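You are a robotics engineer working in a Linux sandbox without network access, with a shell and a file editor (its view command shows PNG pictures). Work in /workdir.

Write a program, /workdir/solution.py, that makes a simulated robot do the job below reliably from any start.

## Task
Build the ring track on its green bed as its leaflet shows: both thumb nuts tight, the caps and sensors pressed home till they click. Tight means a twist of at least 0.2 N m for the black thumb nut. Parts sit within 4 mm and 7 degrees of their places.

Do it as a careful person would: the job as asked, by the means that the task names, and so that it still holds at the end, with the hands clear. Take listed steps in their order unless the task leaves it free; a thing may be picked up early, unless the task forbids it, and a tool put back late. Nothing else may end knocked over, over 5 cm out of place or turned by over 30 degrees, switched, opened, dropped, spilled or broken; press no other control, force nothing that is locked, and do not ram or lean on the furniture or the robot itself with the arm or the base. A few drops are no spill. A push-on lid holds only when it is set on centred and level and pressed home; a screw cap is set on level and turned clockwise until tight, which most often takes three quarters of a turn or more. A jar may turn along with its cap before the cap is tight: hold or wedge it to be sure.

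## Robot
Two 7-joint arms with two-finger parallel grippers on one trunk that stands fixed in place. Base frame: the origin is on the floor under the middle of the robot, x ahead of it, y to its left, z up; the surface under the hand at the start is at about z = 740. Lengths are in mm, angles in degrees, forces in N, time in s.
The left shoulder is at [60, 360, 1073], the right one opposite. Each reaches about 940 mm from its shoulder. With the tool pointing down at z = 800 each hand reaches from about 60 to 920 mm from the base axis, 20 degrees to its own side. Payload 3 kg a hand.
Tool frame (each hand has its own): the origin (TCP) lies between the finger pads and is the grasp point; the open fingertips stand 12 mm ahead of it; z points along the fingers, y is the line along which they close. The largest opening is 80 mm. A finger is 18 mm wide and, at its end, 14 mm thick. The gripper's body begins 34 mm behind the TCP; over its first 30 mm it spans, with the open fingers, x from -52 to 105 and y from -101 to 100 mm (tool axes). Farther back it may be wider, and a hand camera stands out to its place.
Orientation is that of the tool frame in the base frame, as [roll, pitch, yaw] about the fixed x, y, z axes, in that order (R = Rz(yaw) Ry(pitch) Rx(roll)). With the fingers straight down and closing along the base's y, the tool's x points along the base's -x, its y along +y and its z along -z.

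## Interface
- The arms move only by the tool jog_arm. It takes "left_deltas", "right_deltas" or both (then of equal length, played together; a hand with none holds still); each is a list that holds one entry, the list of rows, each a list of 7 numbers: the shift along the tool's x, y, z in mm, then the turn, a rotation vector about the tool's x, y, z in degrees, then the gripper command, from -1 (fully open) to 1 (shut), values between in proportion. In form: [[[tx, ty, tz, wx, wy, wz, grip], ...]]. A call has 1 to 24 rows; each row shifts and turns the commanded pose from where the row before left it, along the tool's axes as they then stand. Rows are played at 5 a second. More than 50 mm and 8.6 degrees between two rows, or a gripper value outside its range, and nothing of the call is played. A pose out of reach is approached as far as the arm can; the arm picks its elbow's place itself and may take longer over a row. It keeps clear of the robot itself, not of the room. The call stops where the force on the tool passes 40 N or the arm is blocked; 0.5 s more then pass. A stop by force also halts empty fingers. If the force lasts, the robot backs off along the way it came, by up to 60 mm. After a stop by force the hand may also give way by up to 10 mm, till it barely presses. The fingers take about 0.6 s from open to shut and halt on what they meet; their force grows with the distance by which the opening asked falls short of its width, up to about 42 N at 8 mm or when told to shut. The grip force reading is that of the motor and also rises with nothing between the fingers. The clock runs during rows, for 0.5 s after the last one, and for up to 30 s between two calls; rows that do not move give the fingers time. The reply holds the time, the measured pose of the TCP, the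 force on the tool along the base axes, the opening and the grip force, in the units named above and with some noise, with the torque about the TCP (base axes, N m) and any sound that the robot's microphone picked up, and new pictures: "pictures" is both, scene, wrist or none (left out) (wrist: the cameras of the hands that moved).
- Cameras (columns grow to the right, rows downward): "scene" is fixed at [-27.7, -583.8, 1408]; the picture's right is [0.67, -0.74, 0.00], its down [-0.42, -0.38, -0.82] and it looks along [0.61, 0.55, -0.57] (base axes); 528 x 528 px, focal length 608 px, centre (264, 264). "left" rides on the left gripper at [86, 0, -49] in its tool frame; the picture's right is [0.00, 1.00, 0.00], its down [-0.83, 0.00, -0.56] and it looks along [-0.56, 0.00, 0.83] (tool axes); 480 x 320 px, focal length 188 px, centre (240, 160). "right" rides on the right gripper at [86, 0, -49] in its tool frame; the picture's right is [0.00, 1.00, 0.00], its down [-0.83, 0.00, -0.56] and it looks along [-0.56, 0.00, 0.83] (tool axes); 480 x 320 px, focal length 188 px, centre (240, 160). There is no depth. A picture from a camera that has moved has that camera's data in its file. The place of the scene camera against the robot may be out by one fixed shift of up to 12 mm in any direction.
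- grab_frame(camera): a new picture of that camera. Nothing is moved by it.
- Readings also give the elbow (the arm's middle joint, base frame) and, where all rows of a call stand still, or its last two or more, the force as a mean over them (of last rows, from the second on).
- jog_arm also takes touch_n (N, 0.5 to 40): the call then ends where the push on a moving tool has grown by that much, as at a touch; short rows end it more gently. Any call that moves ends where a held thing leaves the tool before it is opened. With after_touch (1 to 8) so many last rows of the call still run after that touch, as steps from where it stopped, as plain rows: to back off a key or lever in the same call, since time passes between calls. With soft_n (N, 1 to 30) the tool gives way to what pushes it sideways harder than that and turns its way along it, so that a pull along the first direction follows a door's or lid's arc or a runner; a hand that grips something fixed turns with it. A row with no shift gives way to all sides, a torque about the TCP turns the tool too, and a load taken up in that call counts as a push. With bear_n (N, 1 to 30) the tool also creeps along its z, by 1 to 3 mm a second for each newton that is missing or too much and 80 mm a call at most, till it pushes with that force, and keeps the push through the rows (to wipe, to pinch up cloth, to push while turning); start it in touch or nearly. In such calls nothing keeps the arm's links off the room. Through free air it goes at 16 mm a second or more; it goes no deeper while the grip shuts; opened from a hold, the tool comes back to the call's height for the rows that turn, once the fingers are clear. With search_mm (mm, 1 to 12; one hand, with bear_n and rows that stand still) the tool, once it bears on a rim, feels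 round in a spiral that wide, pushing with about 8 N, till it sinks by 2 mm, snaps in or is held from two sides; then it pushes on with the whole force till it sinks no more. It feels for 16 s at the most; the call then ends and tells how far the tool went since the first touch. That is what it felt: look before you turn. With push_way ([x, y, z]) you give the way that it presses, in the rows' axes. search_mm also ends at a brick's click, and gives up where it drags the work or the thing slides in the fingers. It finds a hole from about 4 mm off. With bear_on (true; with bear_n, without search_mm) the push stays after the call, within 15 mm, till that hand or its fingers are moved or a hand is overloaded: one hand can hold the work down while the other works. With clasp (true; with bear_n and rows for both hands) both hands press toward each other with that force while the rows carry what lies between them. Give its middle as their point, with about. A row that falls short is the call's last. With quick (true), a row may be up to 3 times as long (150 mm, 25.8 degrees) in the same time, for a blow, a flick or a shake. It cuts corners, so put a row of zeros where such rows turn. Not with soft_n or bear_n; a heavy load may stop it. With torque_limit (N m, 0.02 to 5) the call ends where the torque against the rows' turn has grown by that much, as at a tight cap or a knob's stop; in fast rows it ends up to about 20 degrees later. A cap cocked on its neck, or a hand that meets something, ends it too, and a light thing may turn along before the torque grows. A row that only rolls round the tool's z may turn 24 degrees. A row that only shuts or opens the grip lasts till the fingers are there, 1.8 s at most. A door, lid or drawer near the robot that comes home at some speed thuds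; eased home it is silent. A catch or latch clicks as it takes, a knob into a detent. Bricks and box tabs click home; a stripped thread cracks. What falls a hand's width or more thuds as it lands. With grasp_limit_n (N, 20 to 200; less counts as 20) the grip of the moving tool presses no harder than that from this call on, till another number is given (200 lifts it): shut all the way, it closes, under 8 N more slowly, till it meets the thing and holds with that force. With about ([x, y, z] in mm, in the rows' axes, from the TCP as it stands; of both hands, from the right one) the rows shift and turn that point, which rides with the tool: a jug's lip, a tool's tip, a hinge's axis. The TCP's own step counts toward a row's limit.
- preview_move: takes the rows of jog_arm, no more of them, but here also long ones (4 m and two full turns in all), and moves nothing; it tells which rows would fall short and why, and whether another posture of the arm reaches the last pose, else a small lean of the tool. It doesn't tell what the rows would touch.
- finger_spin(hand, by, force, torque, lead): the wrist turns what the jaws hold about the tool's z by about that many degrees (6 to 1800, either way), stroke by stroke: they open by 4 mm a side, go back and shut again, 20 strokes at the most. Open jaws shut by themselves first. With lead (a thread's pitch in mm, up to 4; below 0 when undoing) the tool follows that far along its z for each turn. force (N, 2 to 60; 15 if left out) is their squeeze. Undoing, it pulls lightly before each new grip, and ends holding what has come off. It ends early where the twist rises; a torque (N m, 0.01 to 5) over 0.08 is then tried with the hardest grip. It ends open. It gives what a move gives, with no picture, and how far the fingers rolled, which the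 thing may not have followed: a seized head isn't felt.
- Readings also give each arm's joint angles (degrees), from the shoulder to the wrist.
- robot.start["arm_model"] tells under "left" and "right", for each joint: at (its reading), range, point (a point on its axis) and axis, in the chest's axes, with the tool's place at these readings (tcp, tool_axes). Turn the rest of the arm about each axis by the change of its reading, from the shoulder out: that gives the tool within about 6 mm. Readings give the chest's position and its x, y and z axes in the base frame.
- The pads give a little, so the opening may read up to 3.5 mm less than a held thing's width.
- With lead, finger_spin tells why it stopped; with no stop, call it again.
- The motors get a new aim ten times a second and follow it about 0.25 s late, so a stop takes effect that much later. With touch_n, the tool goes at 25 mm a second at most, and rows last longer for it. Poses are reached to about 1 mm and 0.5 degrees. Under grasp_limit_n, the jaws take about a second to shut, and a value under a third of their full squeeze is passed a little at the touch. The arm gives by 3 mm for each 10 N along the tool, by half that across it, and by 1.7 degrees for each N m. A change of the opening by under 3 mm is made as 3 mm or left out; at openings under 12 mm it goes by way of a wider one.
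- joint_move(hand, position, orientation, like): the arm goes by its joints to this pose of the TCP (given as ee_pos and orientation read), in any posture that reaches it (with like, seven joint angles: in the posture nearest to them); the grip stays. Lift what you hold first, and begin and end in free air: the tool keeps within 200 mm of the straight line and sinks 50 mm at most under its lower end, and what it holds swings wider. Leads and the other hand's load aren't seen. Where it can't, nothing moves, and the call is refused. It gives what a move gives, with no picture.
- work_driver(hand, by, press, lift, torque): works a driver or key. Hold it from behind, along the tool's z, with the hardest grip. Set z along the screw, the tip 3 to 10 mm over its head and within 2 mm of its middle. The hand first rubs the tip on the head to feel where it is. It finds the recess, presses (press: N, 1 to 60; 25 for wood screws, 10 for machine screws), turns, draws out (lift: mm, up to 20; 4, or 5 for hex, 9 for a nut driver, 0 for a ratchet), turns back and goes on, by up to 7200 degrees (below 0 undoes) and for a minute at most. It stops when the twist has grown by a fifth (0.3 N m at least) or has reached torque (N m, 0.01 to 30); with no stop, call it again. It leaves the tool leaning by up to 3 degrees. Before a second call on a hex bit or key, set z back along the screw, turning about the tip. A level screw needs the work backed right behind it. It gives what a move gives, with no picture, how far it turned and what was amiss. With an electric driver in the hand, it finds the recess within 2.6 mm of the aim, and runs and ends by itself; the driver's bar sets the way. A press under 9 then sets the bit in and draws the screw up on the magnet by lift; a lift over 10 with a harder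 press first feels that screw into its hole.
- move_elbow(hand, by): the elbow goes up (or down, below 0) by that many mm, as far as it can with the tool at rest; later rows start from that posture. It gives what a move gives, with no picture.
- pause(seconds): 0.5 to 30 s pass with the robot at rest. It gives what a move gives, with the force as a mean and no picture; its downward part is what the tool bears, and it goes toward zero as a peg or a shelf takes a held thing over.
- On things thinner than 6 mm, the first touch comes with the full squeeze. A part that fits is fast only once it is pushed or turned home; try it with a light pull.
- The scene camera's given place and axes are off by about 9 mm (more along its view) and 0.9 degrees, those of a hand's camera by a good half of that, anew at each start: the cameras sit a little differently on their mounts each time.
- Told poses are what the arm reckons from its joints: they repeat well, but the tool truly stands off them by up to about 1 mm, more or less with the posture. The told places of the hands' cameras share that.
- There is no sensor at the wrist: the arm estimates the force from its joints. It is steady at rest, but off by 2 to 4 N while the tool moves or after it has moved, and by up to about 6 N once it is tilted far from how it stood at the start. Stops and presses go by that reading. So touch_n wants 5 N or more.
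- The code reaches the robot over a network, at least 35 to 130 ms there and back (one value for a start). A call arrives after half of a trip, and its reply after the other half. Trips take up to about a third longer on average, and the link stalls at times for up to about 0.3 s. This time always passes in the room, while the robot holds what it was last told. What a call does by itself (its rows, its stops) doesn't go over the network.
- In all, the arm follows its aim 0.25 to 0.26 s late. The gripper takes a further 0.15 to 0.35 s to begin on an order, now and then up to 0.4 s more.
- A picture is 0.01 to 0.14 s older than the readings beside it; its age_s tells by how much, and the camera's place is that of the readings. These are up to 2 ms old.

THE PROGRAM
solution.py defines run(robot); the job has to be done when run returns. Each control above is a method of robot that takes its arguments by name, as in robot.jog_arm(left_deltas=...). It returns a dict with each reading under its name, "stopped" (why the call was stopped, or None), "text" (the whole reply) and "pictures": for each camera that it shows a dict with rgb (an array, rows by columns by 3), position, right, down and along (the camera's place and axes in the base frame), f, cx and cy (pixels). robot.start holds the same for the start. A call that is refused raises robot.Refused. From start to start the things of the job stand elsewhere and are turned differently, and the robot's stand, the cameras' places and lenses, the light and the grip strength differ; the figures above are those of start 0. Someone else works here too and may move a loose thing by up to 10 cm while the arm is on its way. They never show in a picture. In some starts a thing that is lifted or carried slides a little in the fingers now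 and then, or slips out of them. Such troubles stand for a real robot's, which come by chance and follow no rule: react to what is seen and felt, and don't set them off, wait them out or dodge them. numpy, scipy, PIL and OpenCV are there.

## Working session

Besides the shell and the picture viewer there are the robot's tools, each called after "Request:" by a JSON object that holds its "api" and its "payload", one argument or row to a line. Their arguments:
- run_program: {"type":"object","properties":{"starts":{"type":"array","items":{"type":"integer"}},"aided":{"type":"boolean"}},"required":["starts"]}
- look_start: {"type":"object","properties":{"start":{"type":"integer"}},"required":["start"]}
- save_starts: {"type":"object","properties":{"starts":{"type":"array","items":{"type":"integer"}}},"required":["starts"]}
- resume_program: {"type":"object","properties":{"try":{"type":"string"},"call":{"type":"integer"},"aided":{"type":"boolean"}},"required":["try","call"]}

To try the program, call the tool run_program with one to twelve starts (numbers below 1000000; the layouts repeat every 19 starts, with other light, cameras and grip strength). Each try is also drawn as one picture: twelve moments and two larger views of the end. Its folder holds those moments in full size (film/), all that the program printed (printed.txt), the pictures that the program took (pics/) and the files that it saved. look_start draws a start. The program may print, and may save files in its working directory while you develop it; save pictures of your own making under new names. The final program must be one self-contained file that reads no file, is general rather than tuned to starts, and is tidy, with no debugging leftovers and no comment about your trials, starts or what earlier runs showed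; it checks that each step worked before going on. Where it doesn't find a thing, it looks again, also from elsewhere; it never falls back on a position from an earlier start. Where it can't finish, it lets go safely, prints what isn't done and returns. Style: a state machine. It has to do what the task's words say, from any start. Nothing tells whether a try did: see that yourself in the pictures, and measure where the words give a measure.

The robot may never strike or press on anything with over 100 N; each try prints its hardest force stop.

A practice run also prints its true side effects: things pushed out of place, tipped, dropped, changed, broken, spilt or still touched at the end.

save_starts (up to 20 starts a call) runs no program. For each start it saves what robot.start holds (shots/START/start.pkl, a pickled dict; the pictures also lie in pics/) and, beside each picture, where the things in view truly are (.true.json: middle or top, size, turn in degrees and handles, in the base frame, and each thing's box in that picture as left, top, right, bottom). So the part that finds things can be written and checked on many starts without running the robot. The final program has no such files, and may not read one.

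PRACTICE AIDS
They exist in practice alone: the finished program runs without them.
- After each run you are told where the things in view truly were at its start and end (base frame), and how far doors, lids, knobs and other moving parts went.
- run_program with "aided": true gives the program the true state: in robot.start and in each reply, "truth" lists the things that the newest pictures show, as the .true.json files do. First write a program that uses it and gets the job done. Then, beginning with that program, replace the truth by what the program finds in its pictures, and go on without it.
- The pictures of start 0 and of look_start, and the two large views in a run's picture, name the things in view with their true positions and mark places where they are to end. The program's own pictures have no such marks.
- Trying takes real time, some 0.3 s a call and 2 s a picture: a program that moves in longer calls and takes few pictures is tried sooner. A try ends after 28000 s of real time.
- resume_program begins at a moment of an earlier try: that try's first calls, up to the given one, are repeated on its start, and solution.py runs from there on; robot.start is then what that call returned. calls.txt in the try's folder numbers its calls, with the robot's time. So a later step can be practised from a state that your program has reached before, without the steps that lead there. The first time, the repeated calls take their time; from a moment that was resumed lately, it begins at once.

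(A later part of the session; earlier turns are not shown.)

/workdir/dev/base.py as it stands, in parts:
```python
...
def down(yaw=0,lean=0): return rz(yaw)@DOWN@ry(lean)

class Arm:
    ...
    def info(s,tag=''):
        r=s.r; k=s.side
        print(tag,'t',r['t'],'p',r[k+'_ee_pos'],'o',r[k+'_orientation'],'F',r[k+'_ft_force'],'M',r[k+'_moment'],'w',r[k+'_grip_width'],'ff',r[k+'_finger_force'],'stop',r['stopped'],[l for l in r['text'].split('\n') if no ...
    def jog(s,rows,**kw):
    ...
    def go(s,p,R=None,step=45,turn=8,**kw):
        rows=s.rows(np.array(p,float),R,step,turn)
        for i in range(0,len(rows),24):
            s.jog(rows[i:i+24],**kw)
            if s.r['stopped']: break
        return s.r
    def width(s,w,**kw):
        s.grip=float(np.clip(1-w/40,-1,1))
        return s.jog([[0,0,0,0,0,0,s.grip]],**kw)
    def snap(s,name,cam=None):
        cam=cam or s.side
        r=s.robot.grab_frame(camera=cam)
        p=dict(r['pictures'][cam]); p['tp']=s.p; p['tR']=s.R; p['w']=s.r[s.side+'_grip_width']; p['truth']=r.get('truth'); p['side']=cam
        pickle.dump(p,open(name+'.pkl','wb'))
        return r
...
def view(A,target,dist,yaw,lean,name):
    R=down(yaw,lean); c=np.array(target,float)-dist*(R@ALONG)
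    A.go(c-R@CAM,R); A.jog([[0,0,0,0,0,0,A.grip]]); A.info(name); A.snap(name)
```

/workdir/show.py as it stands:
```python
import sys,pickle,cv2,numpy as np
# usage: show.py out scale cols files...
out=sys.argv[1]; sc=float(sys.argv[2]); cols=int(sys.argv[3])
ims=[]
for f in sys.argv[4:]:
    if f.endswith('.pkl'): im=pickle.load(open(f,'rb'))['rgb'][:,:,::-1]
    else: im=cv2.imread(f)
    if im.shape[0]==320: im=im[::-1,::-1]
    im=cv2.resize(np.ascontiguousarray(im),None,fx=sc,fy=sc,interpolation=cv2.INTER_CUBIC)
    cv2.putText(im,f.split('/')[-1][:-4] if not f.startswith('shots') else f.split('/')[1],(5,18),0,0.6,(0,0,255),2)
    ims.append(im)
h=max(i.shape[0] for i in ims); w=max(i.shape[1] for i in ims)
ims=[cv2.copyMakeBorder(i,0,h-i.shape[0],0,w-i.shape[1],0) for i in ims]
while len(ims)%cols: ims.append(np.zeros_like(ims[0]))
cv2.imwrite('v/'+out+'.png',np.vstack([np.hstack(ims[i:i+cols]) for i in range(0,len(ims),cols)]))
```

View /workdir/v/a.png

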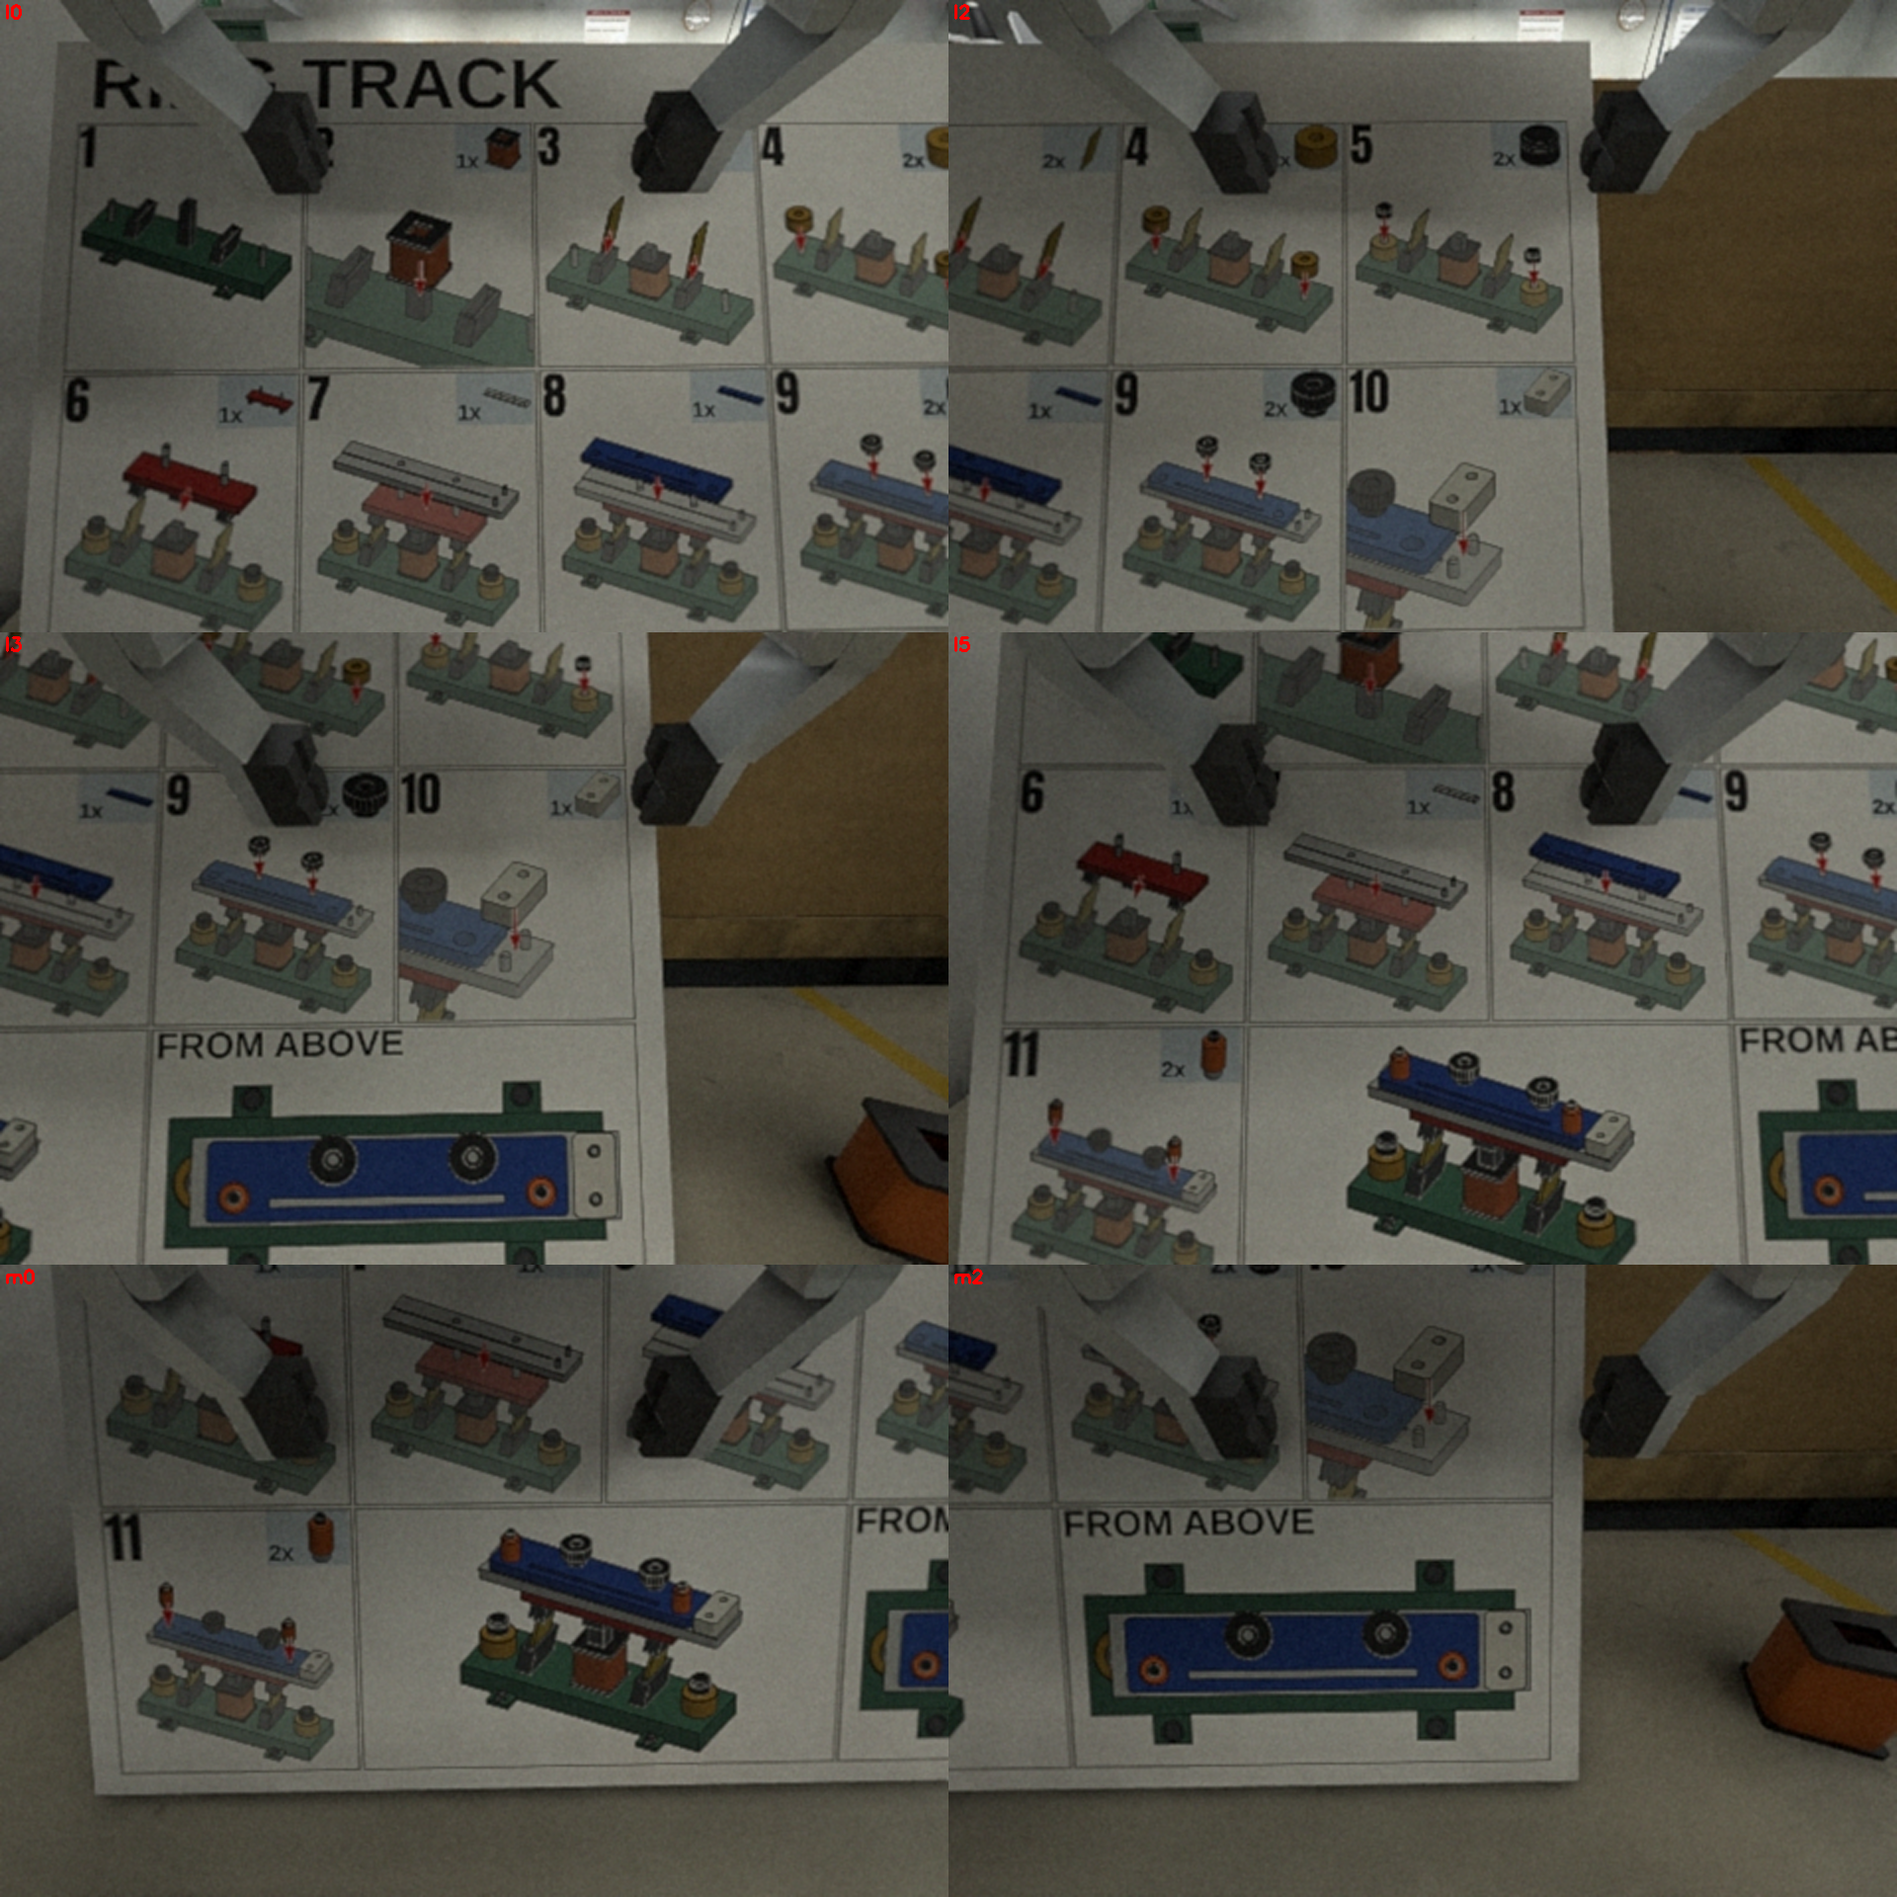

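View /workdir/v/b.png

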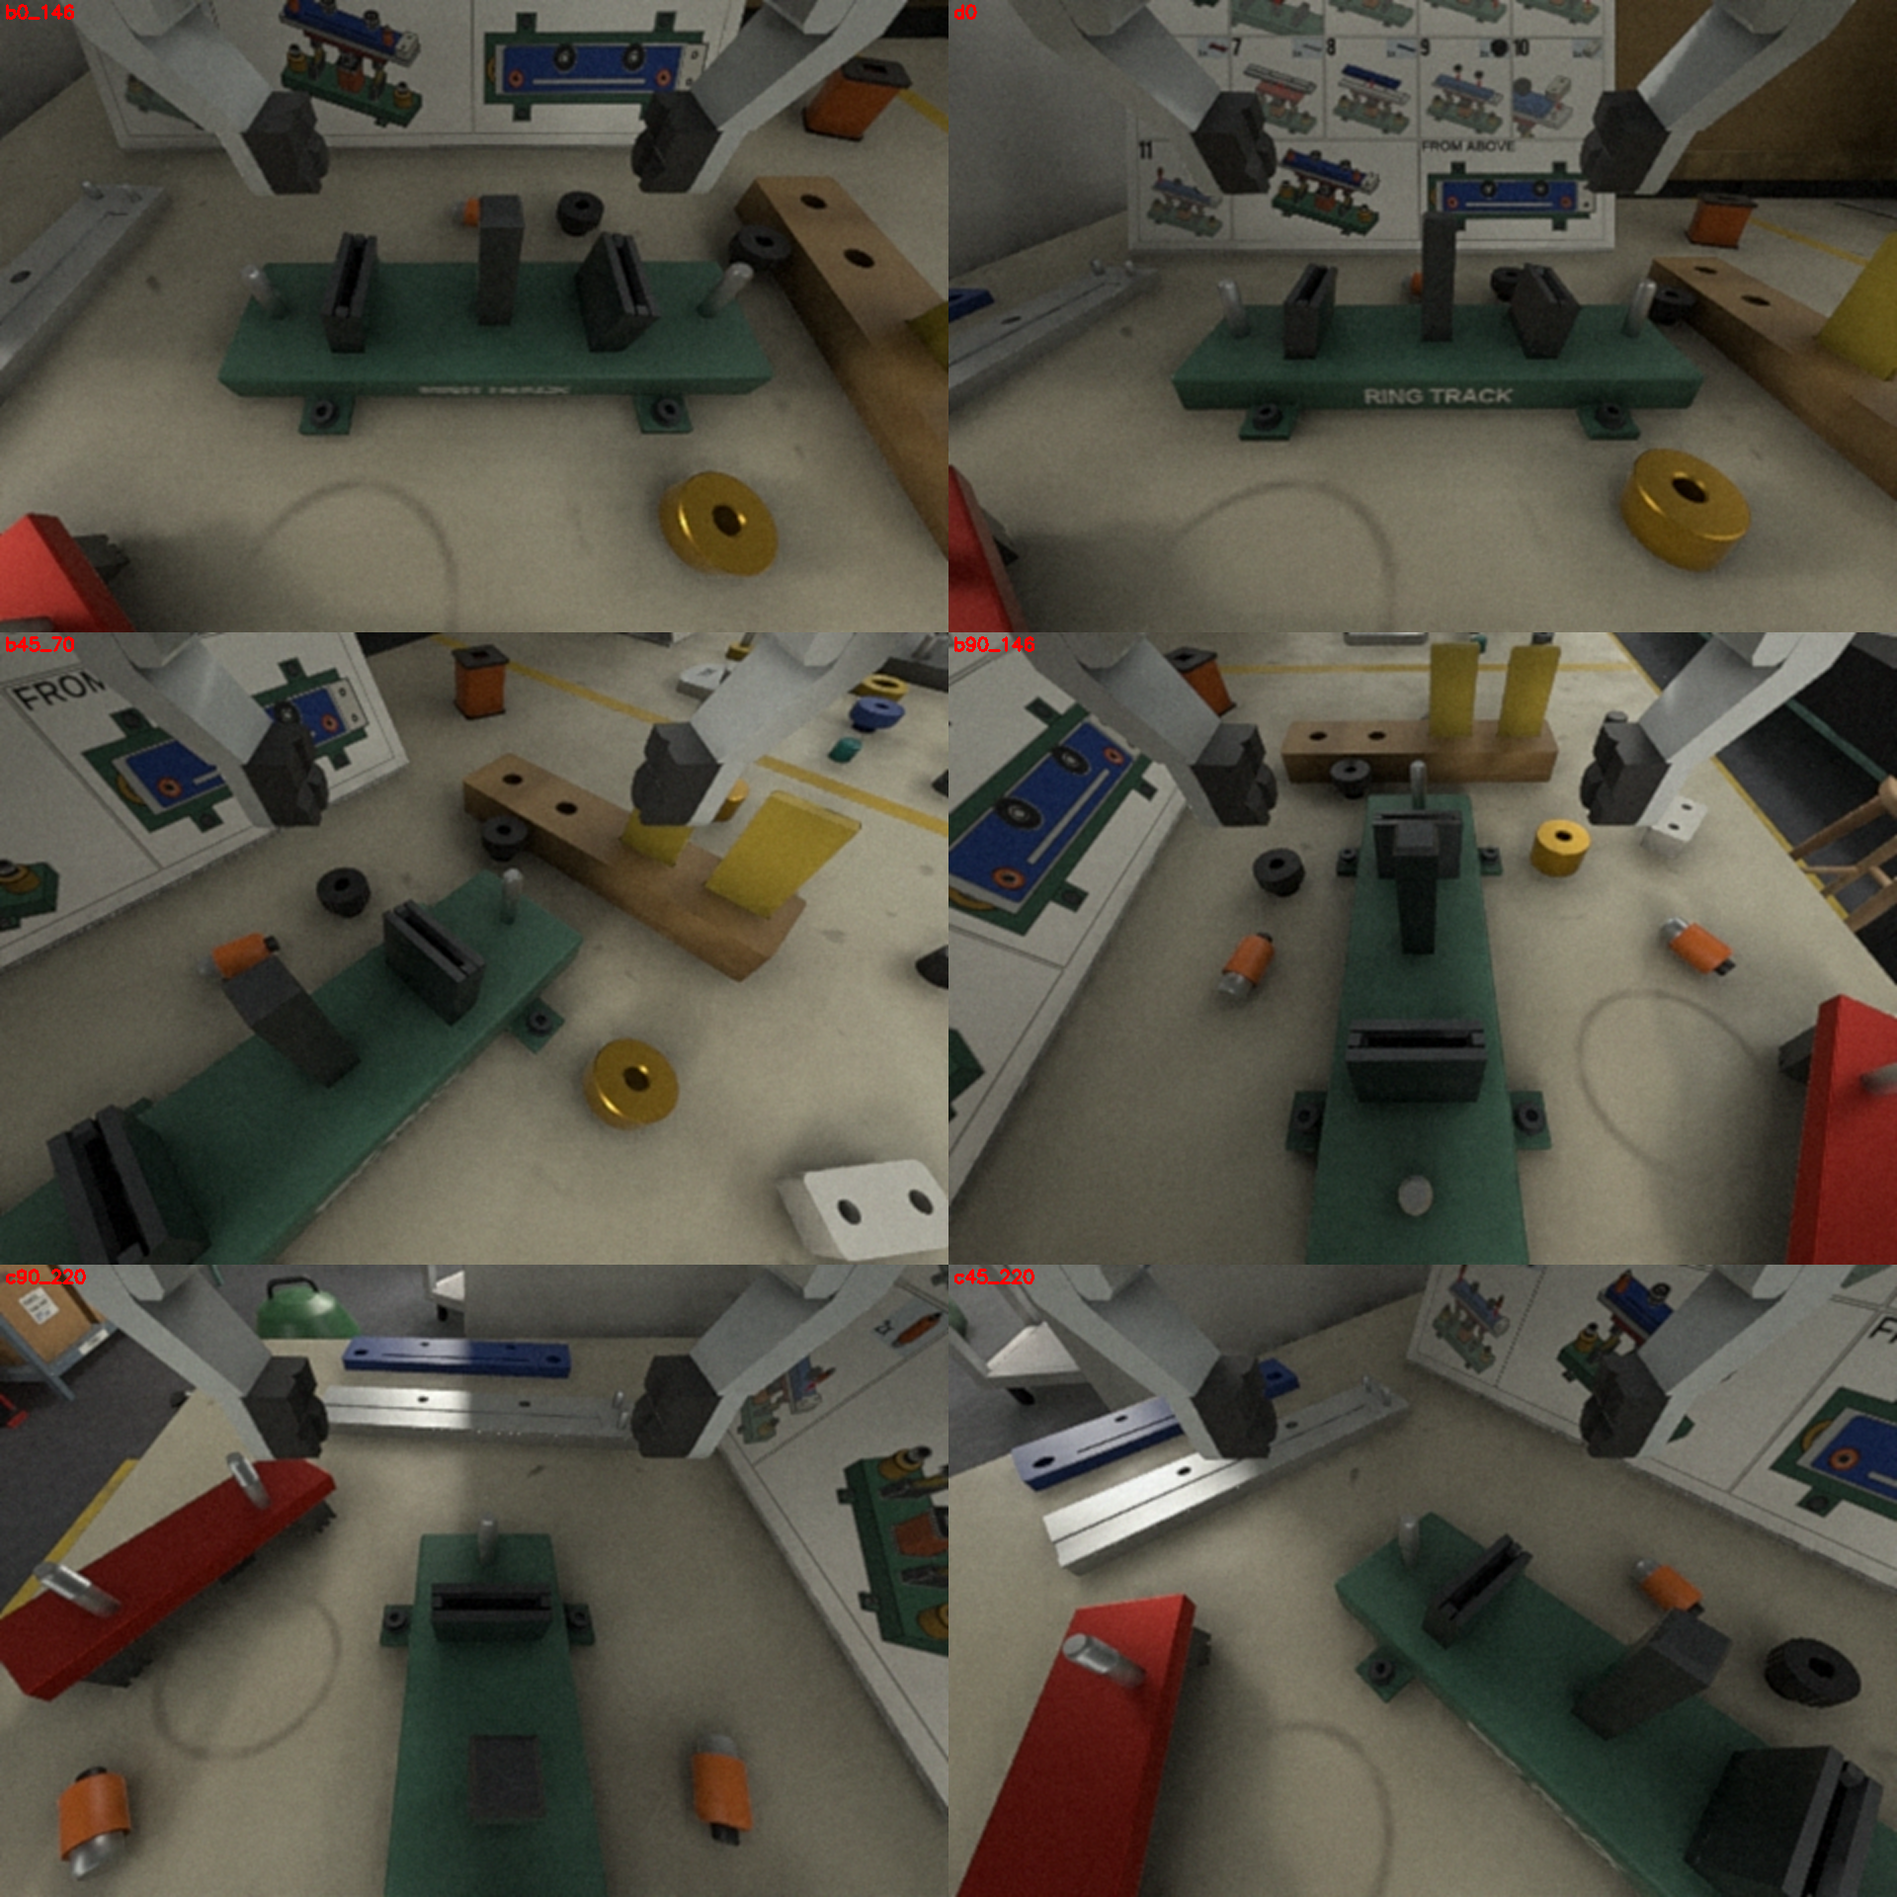

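```bash
cd /workdir; python3 -c "import torch" ; python3 -c "import sklearn"; python3 -c "import numba"; python3 -c "import matplotlib; print('mpl')"; which gcc; cat > dev/ba.py <<'E'
import sys,glob,pickle,numpy as np,cv2,itertools
from scipy.spatial.transform import Rotation as Rot
from scipy.optimize import least_squares
def load(fs): return [pickle.load(open(f,'rb')) for f in fs]
def told(p):
    M=np.array([p['right'],p['down'],p['along']]).T; u,_,v=np.linalg.svd(M); return np.array(p['position']),u@v
def ba(P,free=True):
    sift=cv2.SIFT_create(contrastThreshold=0.015); K=[]
    for p in P:
        g=cv2.resize(cv2.cvtColor(p['rgb'],cv2.COLOR_RGB2GRAY),None,fx=2,fy=2,interpolation=cv2.INTER_CUBIC)
        k,d=sift.detectAndCompute(g,None); K.append(((np.array([a.pt for a in k])-0.25+0.5)/2,d))
    T=[told(p) for p in P]; I=[];J=[];A=[];B=[]
    bf=cv2.BFMatcher()
    for i,j in itertools.combinations(range(len(P)),2):
        if np.linalg.norm(T[i][0]-T[j][0])<30: continue
        for m,n in bf.knnMatch(K[i][1],K[j][1],k=2):
            a,b=K[i][0][m.queryIdx],K[j][0][m.trainIdx]
            if m.distance<.65*n.distance and np.linalg.norm(a-b)>3: I.append(i);J.append(j);A.append(a);B.append(b)
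    I,J,A,B=map(np.array,(I,J,A,B)); C=np.array([t[0] for t in T]); R=np.array([t[1] for t in T])
    def res(x):
        x=np.r_[x,np.zeros(10-len(x))]
        c=C+R@x[:3]; r=R@Rot.from_rotvec(x[3:6],degrees=True).as_matrix(); f=187.7+x[6]
        def ray(u,k):
            q=(u-[240+x[8],160+x[9]])/f; q=q*(1+x[7]*(q**2).sum(1,keepdims=True)); d=np.einsum('nij,nj->ni',r[k],np.c_[q,np.ones(len(q))]); return d/np.linalg.norm(d,axis=1,keepdims=True)
        a,b=ray(A,I),ray(B,J); t=c[J]-c[I]; t/=np.linalg.norm(t,axis=1,keepdims=True)
        na,nb=np.cross(t,a),np.cross(t,b)
        return f*(na*b).sum(1)/np.sqrt((na**2).sum(1)+(nb**2).sum(1))
    out=None
    for n in ((6,8,10) if free else (6,)):
        s=least_squares(res,np.zeros(n),loss='cauchy',f_scale=2); s=least_squares(res,s.x,loss='cauchy',f_scale=.3)
        print(len(I),np.round(s.x,3),np.median(abs(s.fun)),np.median(abs(res(np.zeros(6)))))
        if out is None: out=s.x
    return out
if __name__=='__main__':
    P=load(sys.argv[1:])
    for p in P[::6]:
        c,R=told(p); print(np.round(p['tR'].T@(c-p['tp']),2),np.round(Rot.from_matrix(p['tR'].T@R).as_euler('xyz',degrees=True),2))
    ba(P)
E
python3 dev/ba.py runs/004_start4/[lmbcd]*.pkl
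```

```text
[ 86.91  -0.44 -48.95] [-3.420e+01 -6.000e-02  9.002e+01]
[ 86.01  -1.13 -48.95] [-34.28  -0.    90.01]
[ 86.81   0.67 -48.75] [-3.419e+01 -4.000e-02  9.004e+01]
[ 87.07  -0.35 -49.26] [-34.27  -0.11  89.98]
[ 86.75  -0.66 -49.57] [-34.19  -0.17  90.05]
16217 [ 1.355  0.885  4.051 -0.271  0.018  0.204] 0.47112409797915233 0.9520303837629185
16217 [ 1.357e+00  8.700e-01  4.287e+00 -2.470e-01  1.900e-02  2.040e-01
 -3.360e-01 -1.000e-03] 0.47032546459323016 0.9520303837629185
16217 [ 1.332e+00  7.190e-01  4.240e+00 -2.350e-01  1.300e-02  2.050e-01
 -2.330e-01 -1.000e-03 -5.700e-02 -1.580e-01] 0.4690775868883333 0.9520303837629185Traceback (most recent call last):
  File "<string>", line 1, in <module>
    import torch
ModuleNotFoundError: No module named 'torch'
Traceback (most recent call last):
  File "<string>", line 1, in <module>
    import sklearn
ModuleNotFoundError: No module named 'sklearn'
Traceback (most recent call last):
  File "<string>", line 1, in <module>
    import numba
ModuleNotFoundError: No module named 'numba'
Traceback (most recent call last):
  File "<string>", line 1, in <module>
    import matplotlib; print('mpl')
    ^^^^^^^^^^^^^^^^^
ModuleNotFoundError: No module named 'matplotlib'
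which: no gcc in (/usr/local/sbin:/usr/local/bin:/usr/sbin:/usr/bin:/sbin:/bin)
```

```bash
cd /workdir; cat > /tmp/t.py <<'E'
import sys; sys.path.insert(0,'/workdir/dev')
from ba import *
import ba as B
fs=sorted(glob.glob('runs/004_start4/[lmbcdw]*.pkl')); P=load(fs)
for f,p in zip(fs,P):
    c,R=told(p); print(f[16:],np.round(p['tR'].T@(c-p['tp']),2),np.round(c-p['tp']-p['tR']@[86.5,-.3,-49],2),np.round(Rot.from_matrix(p['tR'].T@R).as_euler('xyz',degrees=True),2),p['age_s'])
P=P[:-5]
R0=Rot.from_euler('xyz',[-34.2,0,90],degrees=True).as_matrix()
B.told=lambda p:(p['tp']+p['tR']@[86.5,-.3,-49],p['tR']@R0)
ba(P)
E
python3 /tmp/t.py
```

```text
b0_146.pkl [ 86.91  -0.44 -48.95] [-0.41 -0.14 -0.05] [-3.420e+01 -6.000e-02  9.002e+01] 0.027
b0_220.pkl [ 87.1   -0.44 -48.7 ] [-0.6  -0.15 -0.3 ] [-3.424e+01 -4.000e-02  9.008e+01] 0.036
b0_70.pkl [ 87.09  -0.42 -48.65] [-0.59 -0.11 -0.35] [-3.427e+01 -5.000e-02  9.011e+01] 0.039
b135_146.pkl [ 84.82  -0.38 -48.9 ] [-1.24 -1.13 -0.1 ] [-34.27   0.1   90.08] 0.042
b135_220.pkl [ 85.    -0.34 -49.3 ] [-1.09 -1.04  0.3 ] [-3.428e+01  4.000e-02  9.005e+01] 0.041
b135_70.pkl [ 84.95  -0.19 -49.3 ] [-1.02 -1.17  0.3 ] [-34.31   0.1   90.04] 0.043
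b45_146.pkl [ 86.01  -1.13 -48.95] [-0.24 -0.93 -0.05] [-34.28  -0.    90.01] 0.038
b45_220.pkl [ 86.1   -1.   -48.75] [-0.21 -0.78 -0.25] [-3.43e+01 -5.00e-02  9.00e+01] 0.037
b45_70.pkl [ 86.23  -1.08 -48.7 ] [-0.36 -0.75 -0.3 ] [-3.431e+01 -2.000e-02  9.000e+01] 0.04
b90_146.pkl [ 85.57  -1.03 -48.81] [-0.73 -0.93 -0.2 ] [-3.433e+01 -2.000e-02  9.001e+01] 0.044
b90_220.pkl [ 85.61  -0.84 -48.95] [-0.54 -0.89 -0.05] [-34.32   0.    90.02] 0.045
b90_70.pkl [ 85.66  -1.26 -49.3 ] [-0.96 -0.84  0.31] [-3.429e+01  6.000e-02  9.007e+01] 0.032
c45_146.pkl [ 86.81   0.67 -48.75] [-0.9   0.47 -0.25] [-3.419e+01 -4.000e-02  9.004e+01] 0.027
c45_220.pkl [ 8.675e+01  5.000e-02 -4.905e+01] [-0.42  0.07  0.05] [-3.416e+01 -3.000e-02  9.006e+01] 0.032
c45_70.pkl [ 87.23   0.48 -49.11] [-1.07  0.04  0.1 ] [-34.12  -0.11  90.06] 0.026
c90_146.pkl [ 86.51   0.89 -49.25] [-1.19 -0.01  0.25] [-3.414e+01  4.000e-02  9.002e+01] 0.046
c90_220.pkl [ 86.59   1.09 -48.95] [-1.39 -0.09 -0.05] [-3.414e+01 -4.000e-02  9.004e+01] 0.021
c90_70.pkl [ 86.5    0.92 -49.  ] [-1.22 -0.   -0.  ] [-3.416e+01 -2.000e-02  9.002e+01] 0.047
d0.pkl [ 87.07  -0.35 -49.26] [-0.62 -0.04  0.  ] [-34.27  -0.11  89.98] 0.046
l0.pkl [ 87.07  -0.74 -49.38] [-0.69 -0.43  0.05] [-3.421e+01 -8.000e-02  9.000e+01] 0.019
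l1.pkl [ 86.52  -0.55 -49.36] [-0.19 -0.25  0.31] [-3.427e+01 -9.000e-02  9.002e+01] 0.051
l2.pkl [ 86.89  -0.46 -48.9 ] [-0.29 -0.16 -0.27] [-3.418e+01 -6.000e-02  8.993e+01] 0.029
l3.pkl [ 86.72  -0.85 -49.39] [-0.39 -0.55  0.23] [-34.21  -0.12  90.  ] 0.044
l4.pkl [ 86.89  -0.45 -49.31] [-0.49 -0.14  0.08] [-34.2   -0.13  90.03] 0.033
l5.pkl [ 86.75  -0.66 -49.57] [-0.49 -0.37  0.38] [-34.19  -0.17  90.05] 0.045
m0.pkl [ 86.84  -0.63 -49.33] [-0.44 -0.33  0.18] [-3.419e+01 -6.000e-02  8.998e+01] 0.027
m1.pkl [ 86.89  -0.77 -49.23] [-0.45 -0.47  0.07] [-3.424e+01 -6.000e-02  9.002e+01] 0.022
m2.pkl [ 86.85  -0.41 -49.52] [-0.52 -0.12  0.35] [-34.24  -0.13  90.04] 0.02
w0.pkl [ 86.92  -0.43 -48.85] [-0.42 -0.13 -0.15] [-34.2   -0.15  90.06] 0.041
w20.pkl [ 86.92  -0.43 -48.85] [-0.42 -0.13 -0.15] [-34.19  -0.15  90.06] 0.019
w40.pkl [ 86.92  -0.43 -48.85] [-0.42 -0.13 -0.15] [-34.2   -0.14  90.06] 0.031
w60.pkl [ 86.92  -0.43 -48.85] [-0.42 -0.13 -0.15] [-34.2   -0.15  90.06] 0.033
w80.pkl [ 87.02  -0.43 -48.85] [-0.52 -0.13 -0.15] [-34.19  -0.15  90.06] 0.025
16217 [ 2.022  1.52   4.059 -0.299 -0.008  0.169] 0.45734393600331974 0.9087262946497984
16217 [ 2.024  1.563  4.21  -0.287 -0.009  0.169 -0.163  0.   ] 0.4573644154465223 0.9087262946497984
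16217 [ 1.843  1.636  4.169 -0.293 -0.057  0.176 -0.173  0.    -0.422  0.044] 0.45343676714675574 0.9087262946497984
```

```bash
cd /workdir; cat dev/base.py > solution.py; cat >> solution.py <<'E'

def run(robot):
    L=Arm(robot,'left'); R=Arm(robot,'right')
    T={}
    for t in robot.start['truth']: T.setdefault(t['name'],[]).append(t)
    S=np.array([500,120,1030.])
    R.go([500,-200,1050],down(90,-45)); R.info()
    R.go([500,-150,1010],down(90,-80)); R.info()
    L.go([560,200,950])
    def do(name,t,z,yaw,w,yaws,dist,shows):
        c=np.array(t['centre'])
        for k,y in enumerate(yaws):
            L.go([c[0],c[1],870],down(y))
            view(L,c,dist,y,0,f'{name}_t{k}')
            L.go([c[0],c[1],870],down(y))
        L.go([c[0],c[1],870],down(yaw)); L.width(w)
        L.go([c[0],c[1],z+15],down(yaw)); L.go([c[0],c[1],z],down(yaw),touch_n=8); L.info('at'); L.snap(name+'_g0')
        L.width(0); L.info('grip '+name); p=L.p; L.snap(name+'_g1')
        L.go(p+[0,0,110],down(yaw),step=20); L.info('lift'); L.snap(name+'_g2')
        for k,(y,d) in enumerate(shows):
            L.go(S,down(y)); L.info('show')
            view(R,S-[0,0,12],d,90,-80,f'{name}_u{k}'); L.snap(f'{name}_h{k}')
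            R.go([500,-150,1010],down(90,-80))
        L.go(p+[0,0,110],down(yaw)); L.go(p+[0,0,10],down(yaw)); L.go(p,down(yaw),touch_n=6); L.info('down'); L.width(w); L.go(p+[0,0,120],down(yaw))
    do('car',T['track carrier'][0],765,54,60,(-36,10,54,100),160,[(0,185),(-45,185),(-90,185)])
    do('stop',T['end stop'][0],754,51,40,(51,-39),125,[(-90,135)])
    do('wt',T['balance weight'][0],754,0,45,(0,),130,[(-90,135)])
    do('sen',T['ring sensor'][0],753.5,34,35,(34,-56),120,[(-90,135),(-40,160)])
    do('nut',T['black thumb nut'][0],755,0,40,(0,),130,[(-90,130)])
    do('chute',T['ring chute'][0],754,-5,56,(-5,),160,[(0,185),(-40,200)])
E
```

```text
(no output)
```

Request:
{"api": "run_program", "payload": {
  "starts": [23],
  "aided": true
}}

```text
start 23: the program ran to its end; ended at 226 s after 202 calls; force stops 0; side effects: none; picture: runs/005_start23/film.png
truly, at the start (base frame, mm): leaf spring middle [574.0, -36.0, 780.0], turned -90.0 degrees; leaf spring middle [622.0, -40.0, 780.0], turned -90.0 degrees; magnet coil middle [835.0, -129.0, 760.0], turned 67.0 degrees; balance weight middle [563.0, 67.0, 749.0], turned -178.0 degrees; balance weight middle [621.0, -135.0, 749.0], turned -97.0 degrees; track carrier middle [508.0, 239.0, 768.0], turned -126.0 degrees; ring chute middle [639.0, 372.0, 750.0], turned -5.0 degrees; cover rail middle [625.0, 459.0, 744.0], turned -5.0 degrees; end stop middle [487.0, 45.0, 747.0], turned 141.0 degrees; weight cap middle [634.0, -84.0, 746.0], turned 28.0 degrees; weight cap middle [485.0, -88.0, 746.0], turned -113.0 degrees; black thumb nut middle [719.0, 88.0, 749.0], turned -15.0 degrees; black thumb nut middle [690.0, -2.0, 749.0], turned 32.0 degrees; ring sensor middle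 [511.0, 135.0, 748.0], turned -56.0 degrees; ring sensor middle [723.0, 144.0, 748.0], turned 75.0 degrees; roller cap middle [579.0, -267.0, 746.0], turned -90.0 degrees
truly, at the end (base frame, mm): leaf spring middle [574.0, -40.0, 780.0], turned -90.0 degrees; leaf spring middle [622.0, -40.0, 780.0], turned -90.0 degrees; magnet coil middle [835.0, -129.0, 760.0], turned 67.0 degrees; balance weight middle [563.0, 67.0, 749.0], turned -179.0 degrees; balance weight middle [621.0, -135.0, 749.0], turned -97.0 degrees; track carrier middle [508.0, 240.0, 768.0], turned -126.0 degrees; ring chute middle [639.0, 372.0, 750.0], turned -5.0 degrees; cover rail middle [625.0, 459.0, 744.0], turned -5.0 degrees; end stop middle [487.0, 45.0, 747.0], turned 141.0 degrees; weight cap middle [634.0, -84.0, 746.0], turned 28.0 degrees; weight cap middle [485.0, -88.0, 746.0], turned -113.0 degrees; black thumb nut middle [719.0, 90.0, 749.0], turned -14.0 degrees; black thumb nut middle [690.0, -2.0, 749.0], turned 32.0 degrees; ring sensor middle [510.0, 135.0, 748.0], turned -147.0 degrees; ring sensor middle [723.0, 144.0, 748.0], turned 75.0 degrees; bending roller middle [509.0, -277.0, 747.0], turned -90.0 degrees
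9.7] F [-0.2, -0.5, 0.1] M [-0.07, -0.1, -0.08] w 25.1 ff 31.5 stop None ["left joints allow a turn about the tool's z of: [260.0, -120.0]"]
show t 183.4 p [499.2, 120.2, 1029.4] o [179.8, 0.0, 89.7] F [-0.2, -1.0, -0.2] M [0.12, 0.02, -0.03] w 25.1 ff 31.1 stop None ["left joints allow a turn about the tool's z of: [140.0, -220.0]"]
nut_u0 t 185.8 p [500.3, 64.1, 1041.2] o [-179.6, 80.0, -89.6] F [-3.3, 1.7, 0.7] M [-0.67, -0.1, -0.23] w 80.0 ff 0.0 stop None ["right joints allow a turn about the tool's z of: [250.0, -70.0]"]
down t 192.9 p [718.5, 90.5, 753.6] o [179.9, -0.1, -179.7] F [-0.7, -0.6, 1.4] M [0.05, -0.08, -0.01] w 25.1 ff 31.1 stop None ["left joints allow a turn about the tool's z of: [260.0, -120.0]"]
chute_t0 t 198.8 p [635.7, 372.3, 833.6] o [179.8, -0.2, 175.1] F [-1.0, -0.5, 1.5] M [-0.04, -0.08, 0.03] w 40.0 ff 0.1 stop None ["left joints allow a turn about the tool's z of: [240.0, -160.0]"]
at t 204.1 p [639.2, 371.5, 753.4] o [-179.7, 0.2, 175.0] F [-0.1, 0.1, 1.7] M [-0.09, 0.01, -0.04] w 56.2 ff 0.1 stop None ["left joints allow a turn about the tool's z of: [240.0, -160.0]"]
grip chute t 205.4 p [638.9, 371.8, 753.5] o [179.8, 0.0, 175.1] F [0.2, -0.4, 1.3] M [-0.07, -0.13, -0.03] w 43.8 ff 31.0 stop None ["left joints allow a turn about the tool's z of: [240.0, -160.0]"]
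lift t 207.3 p [639.3, 372.0, 862.9] o [-179.8, -0.1, 175.0] F [-0.8, 0.4, -2.7] M [-0.13, -0.07, 0.05] w 43.8 ff 30.6 stop None ["left joints allow a turn about the tool's z of: [240.0, -160.0]"]
show t 209.6 p [498.0, 119.2, 1030.2] o [-179.9, 0.1, 179.7] F [0.6, 0.1, -3.3] M [-0.1, 0.09, -0.11] w 43.8 ff 30.9 stop None ["left joints allow a turn about the tool's z of: [230.0, -130.0]"]
chute_u0 t 211.8 p [499.8, 14.8, 1018.2] o [-179.6, 80.0, -89.5] F [-2.9, 1.2, -0.1] M [-0.65, -0.18, -0.2] w 80.0 ff 0.0 stop None ["right joints allow a turn about the tool's z of: [260.0, -60.0]"]
show t 215.0 p [500.6, 120.7, 1029.5] o [179.7, 0.0, 140.4] F [1.7, -0.1, -1.5] M [-0.1, 0.14, 0.1] w 43.8 ff 30.9 stop None ["left joints allow a turn about the tool's z of: [190.0, -130.0]"]
chute_u1 t 217.4 p [500.4, 1.0, 1012.3] o [-179.6, 80.0, -89.5] F [-2.5, 2.9, 0.3] M [-0.72, 0.05, -0.21] w 80.0 ff 0.0 stop None ["right joints allow a turn about the tool's z of: [260.0, -60.0]"]
down t 223.6 p [638.6, 372.4, 753.5] o [179.9, 0.1, 174.8] F [-0.7, -0.1, -1.2] M [-0.02, -0.07, 0.01] w 43.9 ff 31.3 stop None ["left joints allow a turn about the tool's z of: [240.0, -160.0]"]
```

```bash
cd /workdir; R=runs/005_start23; grep -E "^(grip|lift)" $R/printed.txt | cut -c1-150; sed -i "s/if not l.startswith(('left_','right_','chest','t:'))/if not l.startswith(('left_','right_','chest','t:','left joints','right joints'))/" dev/base.py; python3 show.py a 2 2 $R/{car_u0,car_u1,car_u2,car_t0,chute_u1,chute_t0}.pkl;  python3 show.py b 1.3 3 $R/{stop_t1,stop_u0,wt_u0,sen_t0,sen_u1,sen_g1,nut_t0,nut_u0,nut_g1,wt_g1,car_g1,chute_g1}.pkl
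```

```text
grip car t 32.1 p [507.8, 239.6, 764.6] o [179.9, -0.2, -125.7] F [-1.0, -0.2, 1.8] M [-0.2, 0.03, -0.01] w 41.9 ff 30.7 stop None ["left joints allow
lift t 34.0 p [507.4, 239.1, 874.8] o [-179.9, -0.2, -126.2] F [-0.5, -1.1, -4.1] M [0.01, -0.09, -0.22] w 41.9 ff 30.9 stop None ["left joints allow 
grip stop t 79.3 p [487.5, 45.5, 753.3] o [180.0, 0.4, -129.0] F [-0.1, 0.1, 0.7] M [-0.11, 0.05, -0.1] w 21.1 ff 31.0 stop None ["left joints allow a
lift t 81.2 p [487.2, 45.6, 863.0] o [179.7, -0.2, -129.0] F [-0.7, -1.0, -0.2] M [-0.07, -0.05, 0.05] w 21.1 ff 30.8 stop None ["left joints allow a 
grip wt t 109.4 p [562.7, 67.1, 753.4] o [179.9, 0.6, 180.0] F [-0.8, -0.8, 1.1] M [0.03, -0.11, 0.02] w 28.3 ff 31.0 stop None ["left joints allow a 
lift t 111.3 p [563.3, 67.2, 863.5] o [-180.0, -0.1, -180.0] F [0.0, -0.4, 0.8] M [-0.1, -0.01, -0.11] w 28.3 ff 31.2 stop None ["left joints allow a 
grip sen t 144.6 p [510.5, 135.7, 753.8] o [-179.6, 0.0, -146.0] F [0.4, -1.5, 1.0] M [0.04, 0.03, -0.12] w 32.2 ff 30.8 stop None ["left joints allow
lift t 146.4 p [511.1, 136.1, 863.0] o [-179.9, -0.2, -146.0] F [-0.9, -0.1, -0.6] M [-0.16, -0.04, -0.12] w 32.2 ff 30.8 stop None ["left joints allo
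grip nut t 178.4 p [719.0, 88.9, 753.5] o [180.0, -0.2, 179.8] F [-0.3, -0.2, 1.0] M [-0.08, -0.13, -0.07] w 25.1 ff 30.6 stop None ["left joints allo
lift t 180.3 p [718.5, 88.7, 863.5] o [-179.9, -0.1, -179.7] F [-0.2, -0.5, 0.1] M [-0.07, -0.1, -0.08] w 25.1 ff 31.5 stop None ["left joints allow a
grip chute t 205.4 p [638.9, 371.8, 753.5] o [179.8, 0.0, 175.1] F [0.2, -0.4, 1.3] M [-0.07, -0.13, -0.03] w 43.8 ff 31.0 stop None ["left joints all
lift t 207.3 p [639.3, 372.0, 862.9] o [-179.8, -0.1, 175.0] F [-0.8, 0.4, -2.7] M [-0.13, -0.07, 0.05] w 43.8 ff 30.6 stop None ["left joints allow a
```

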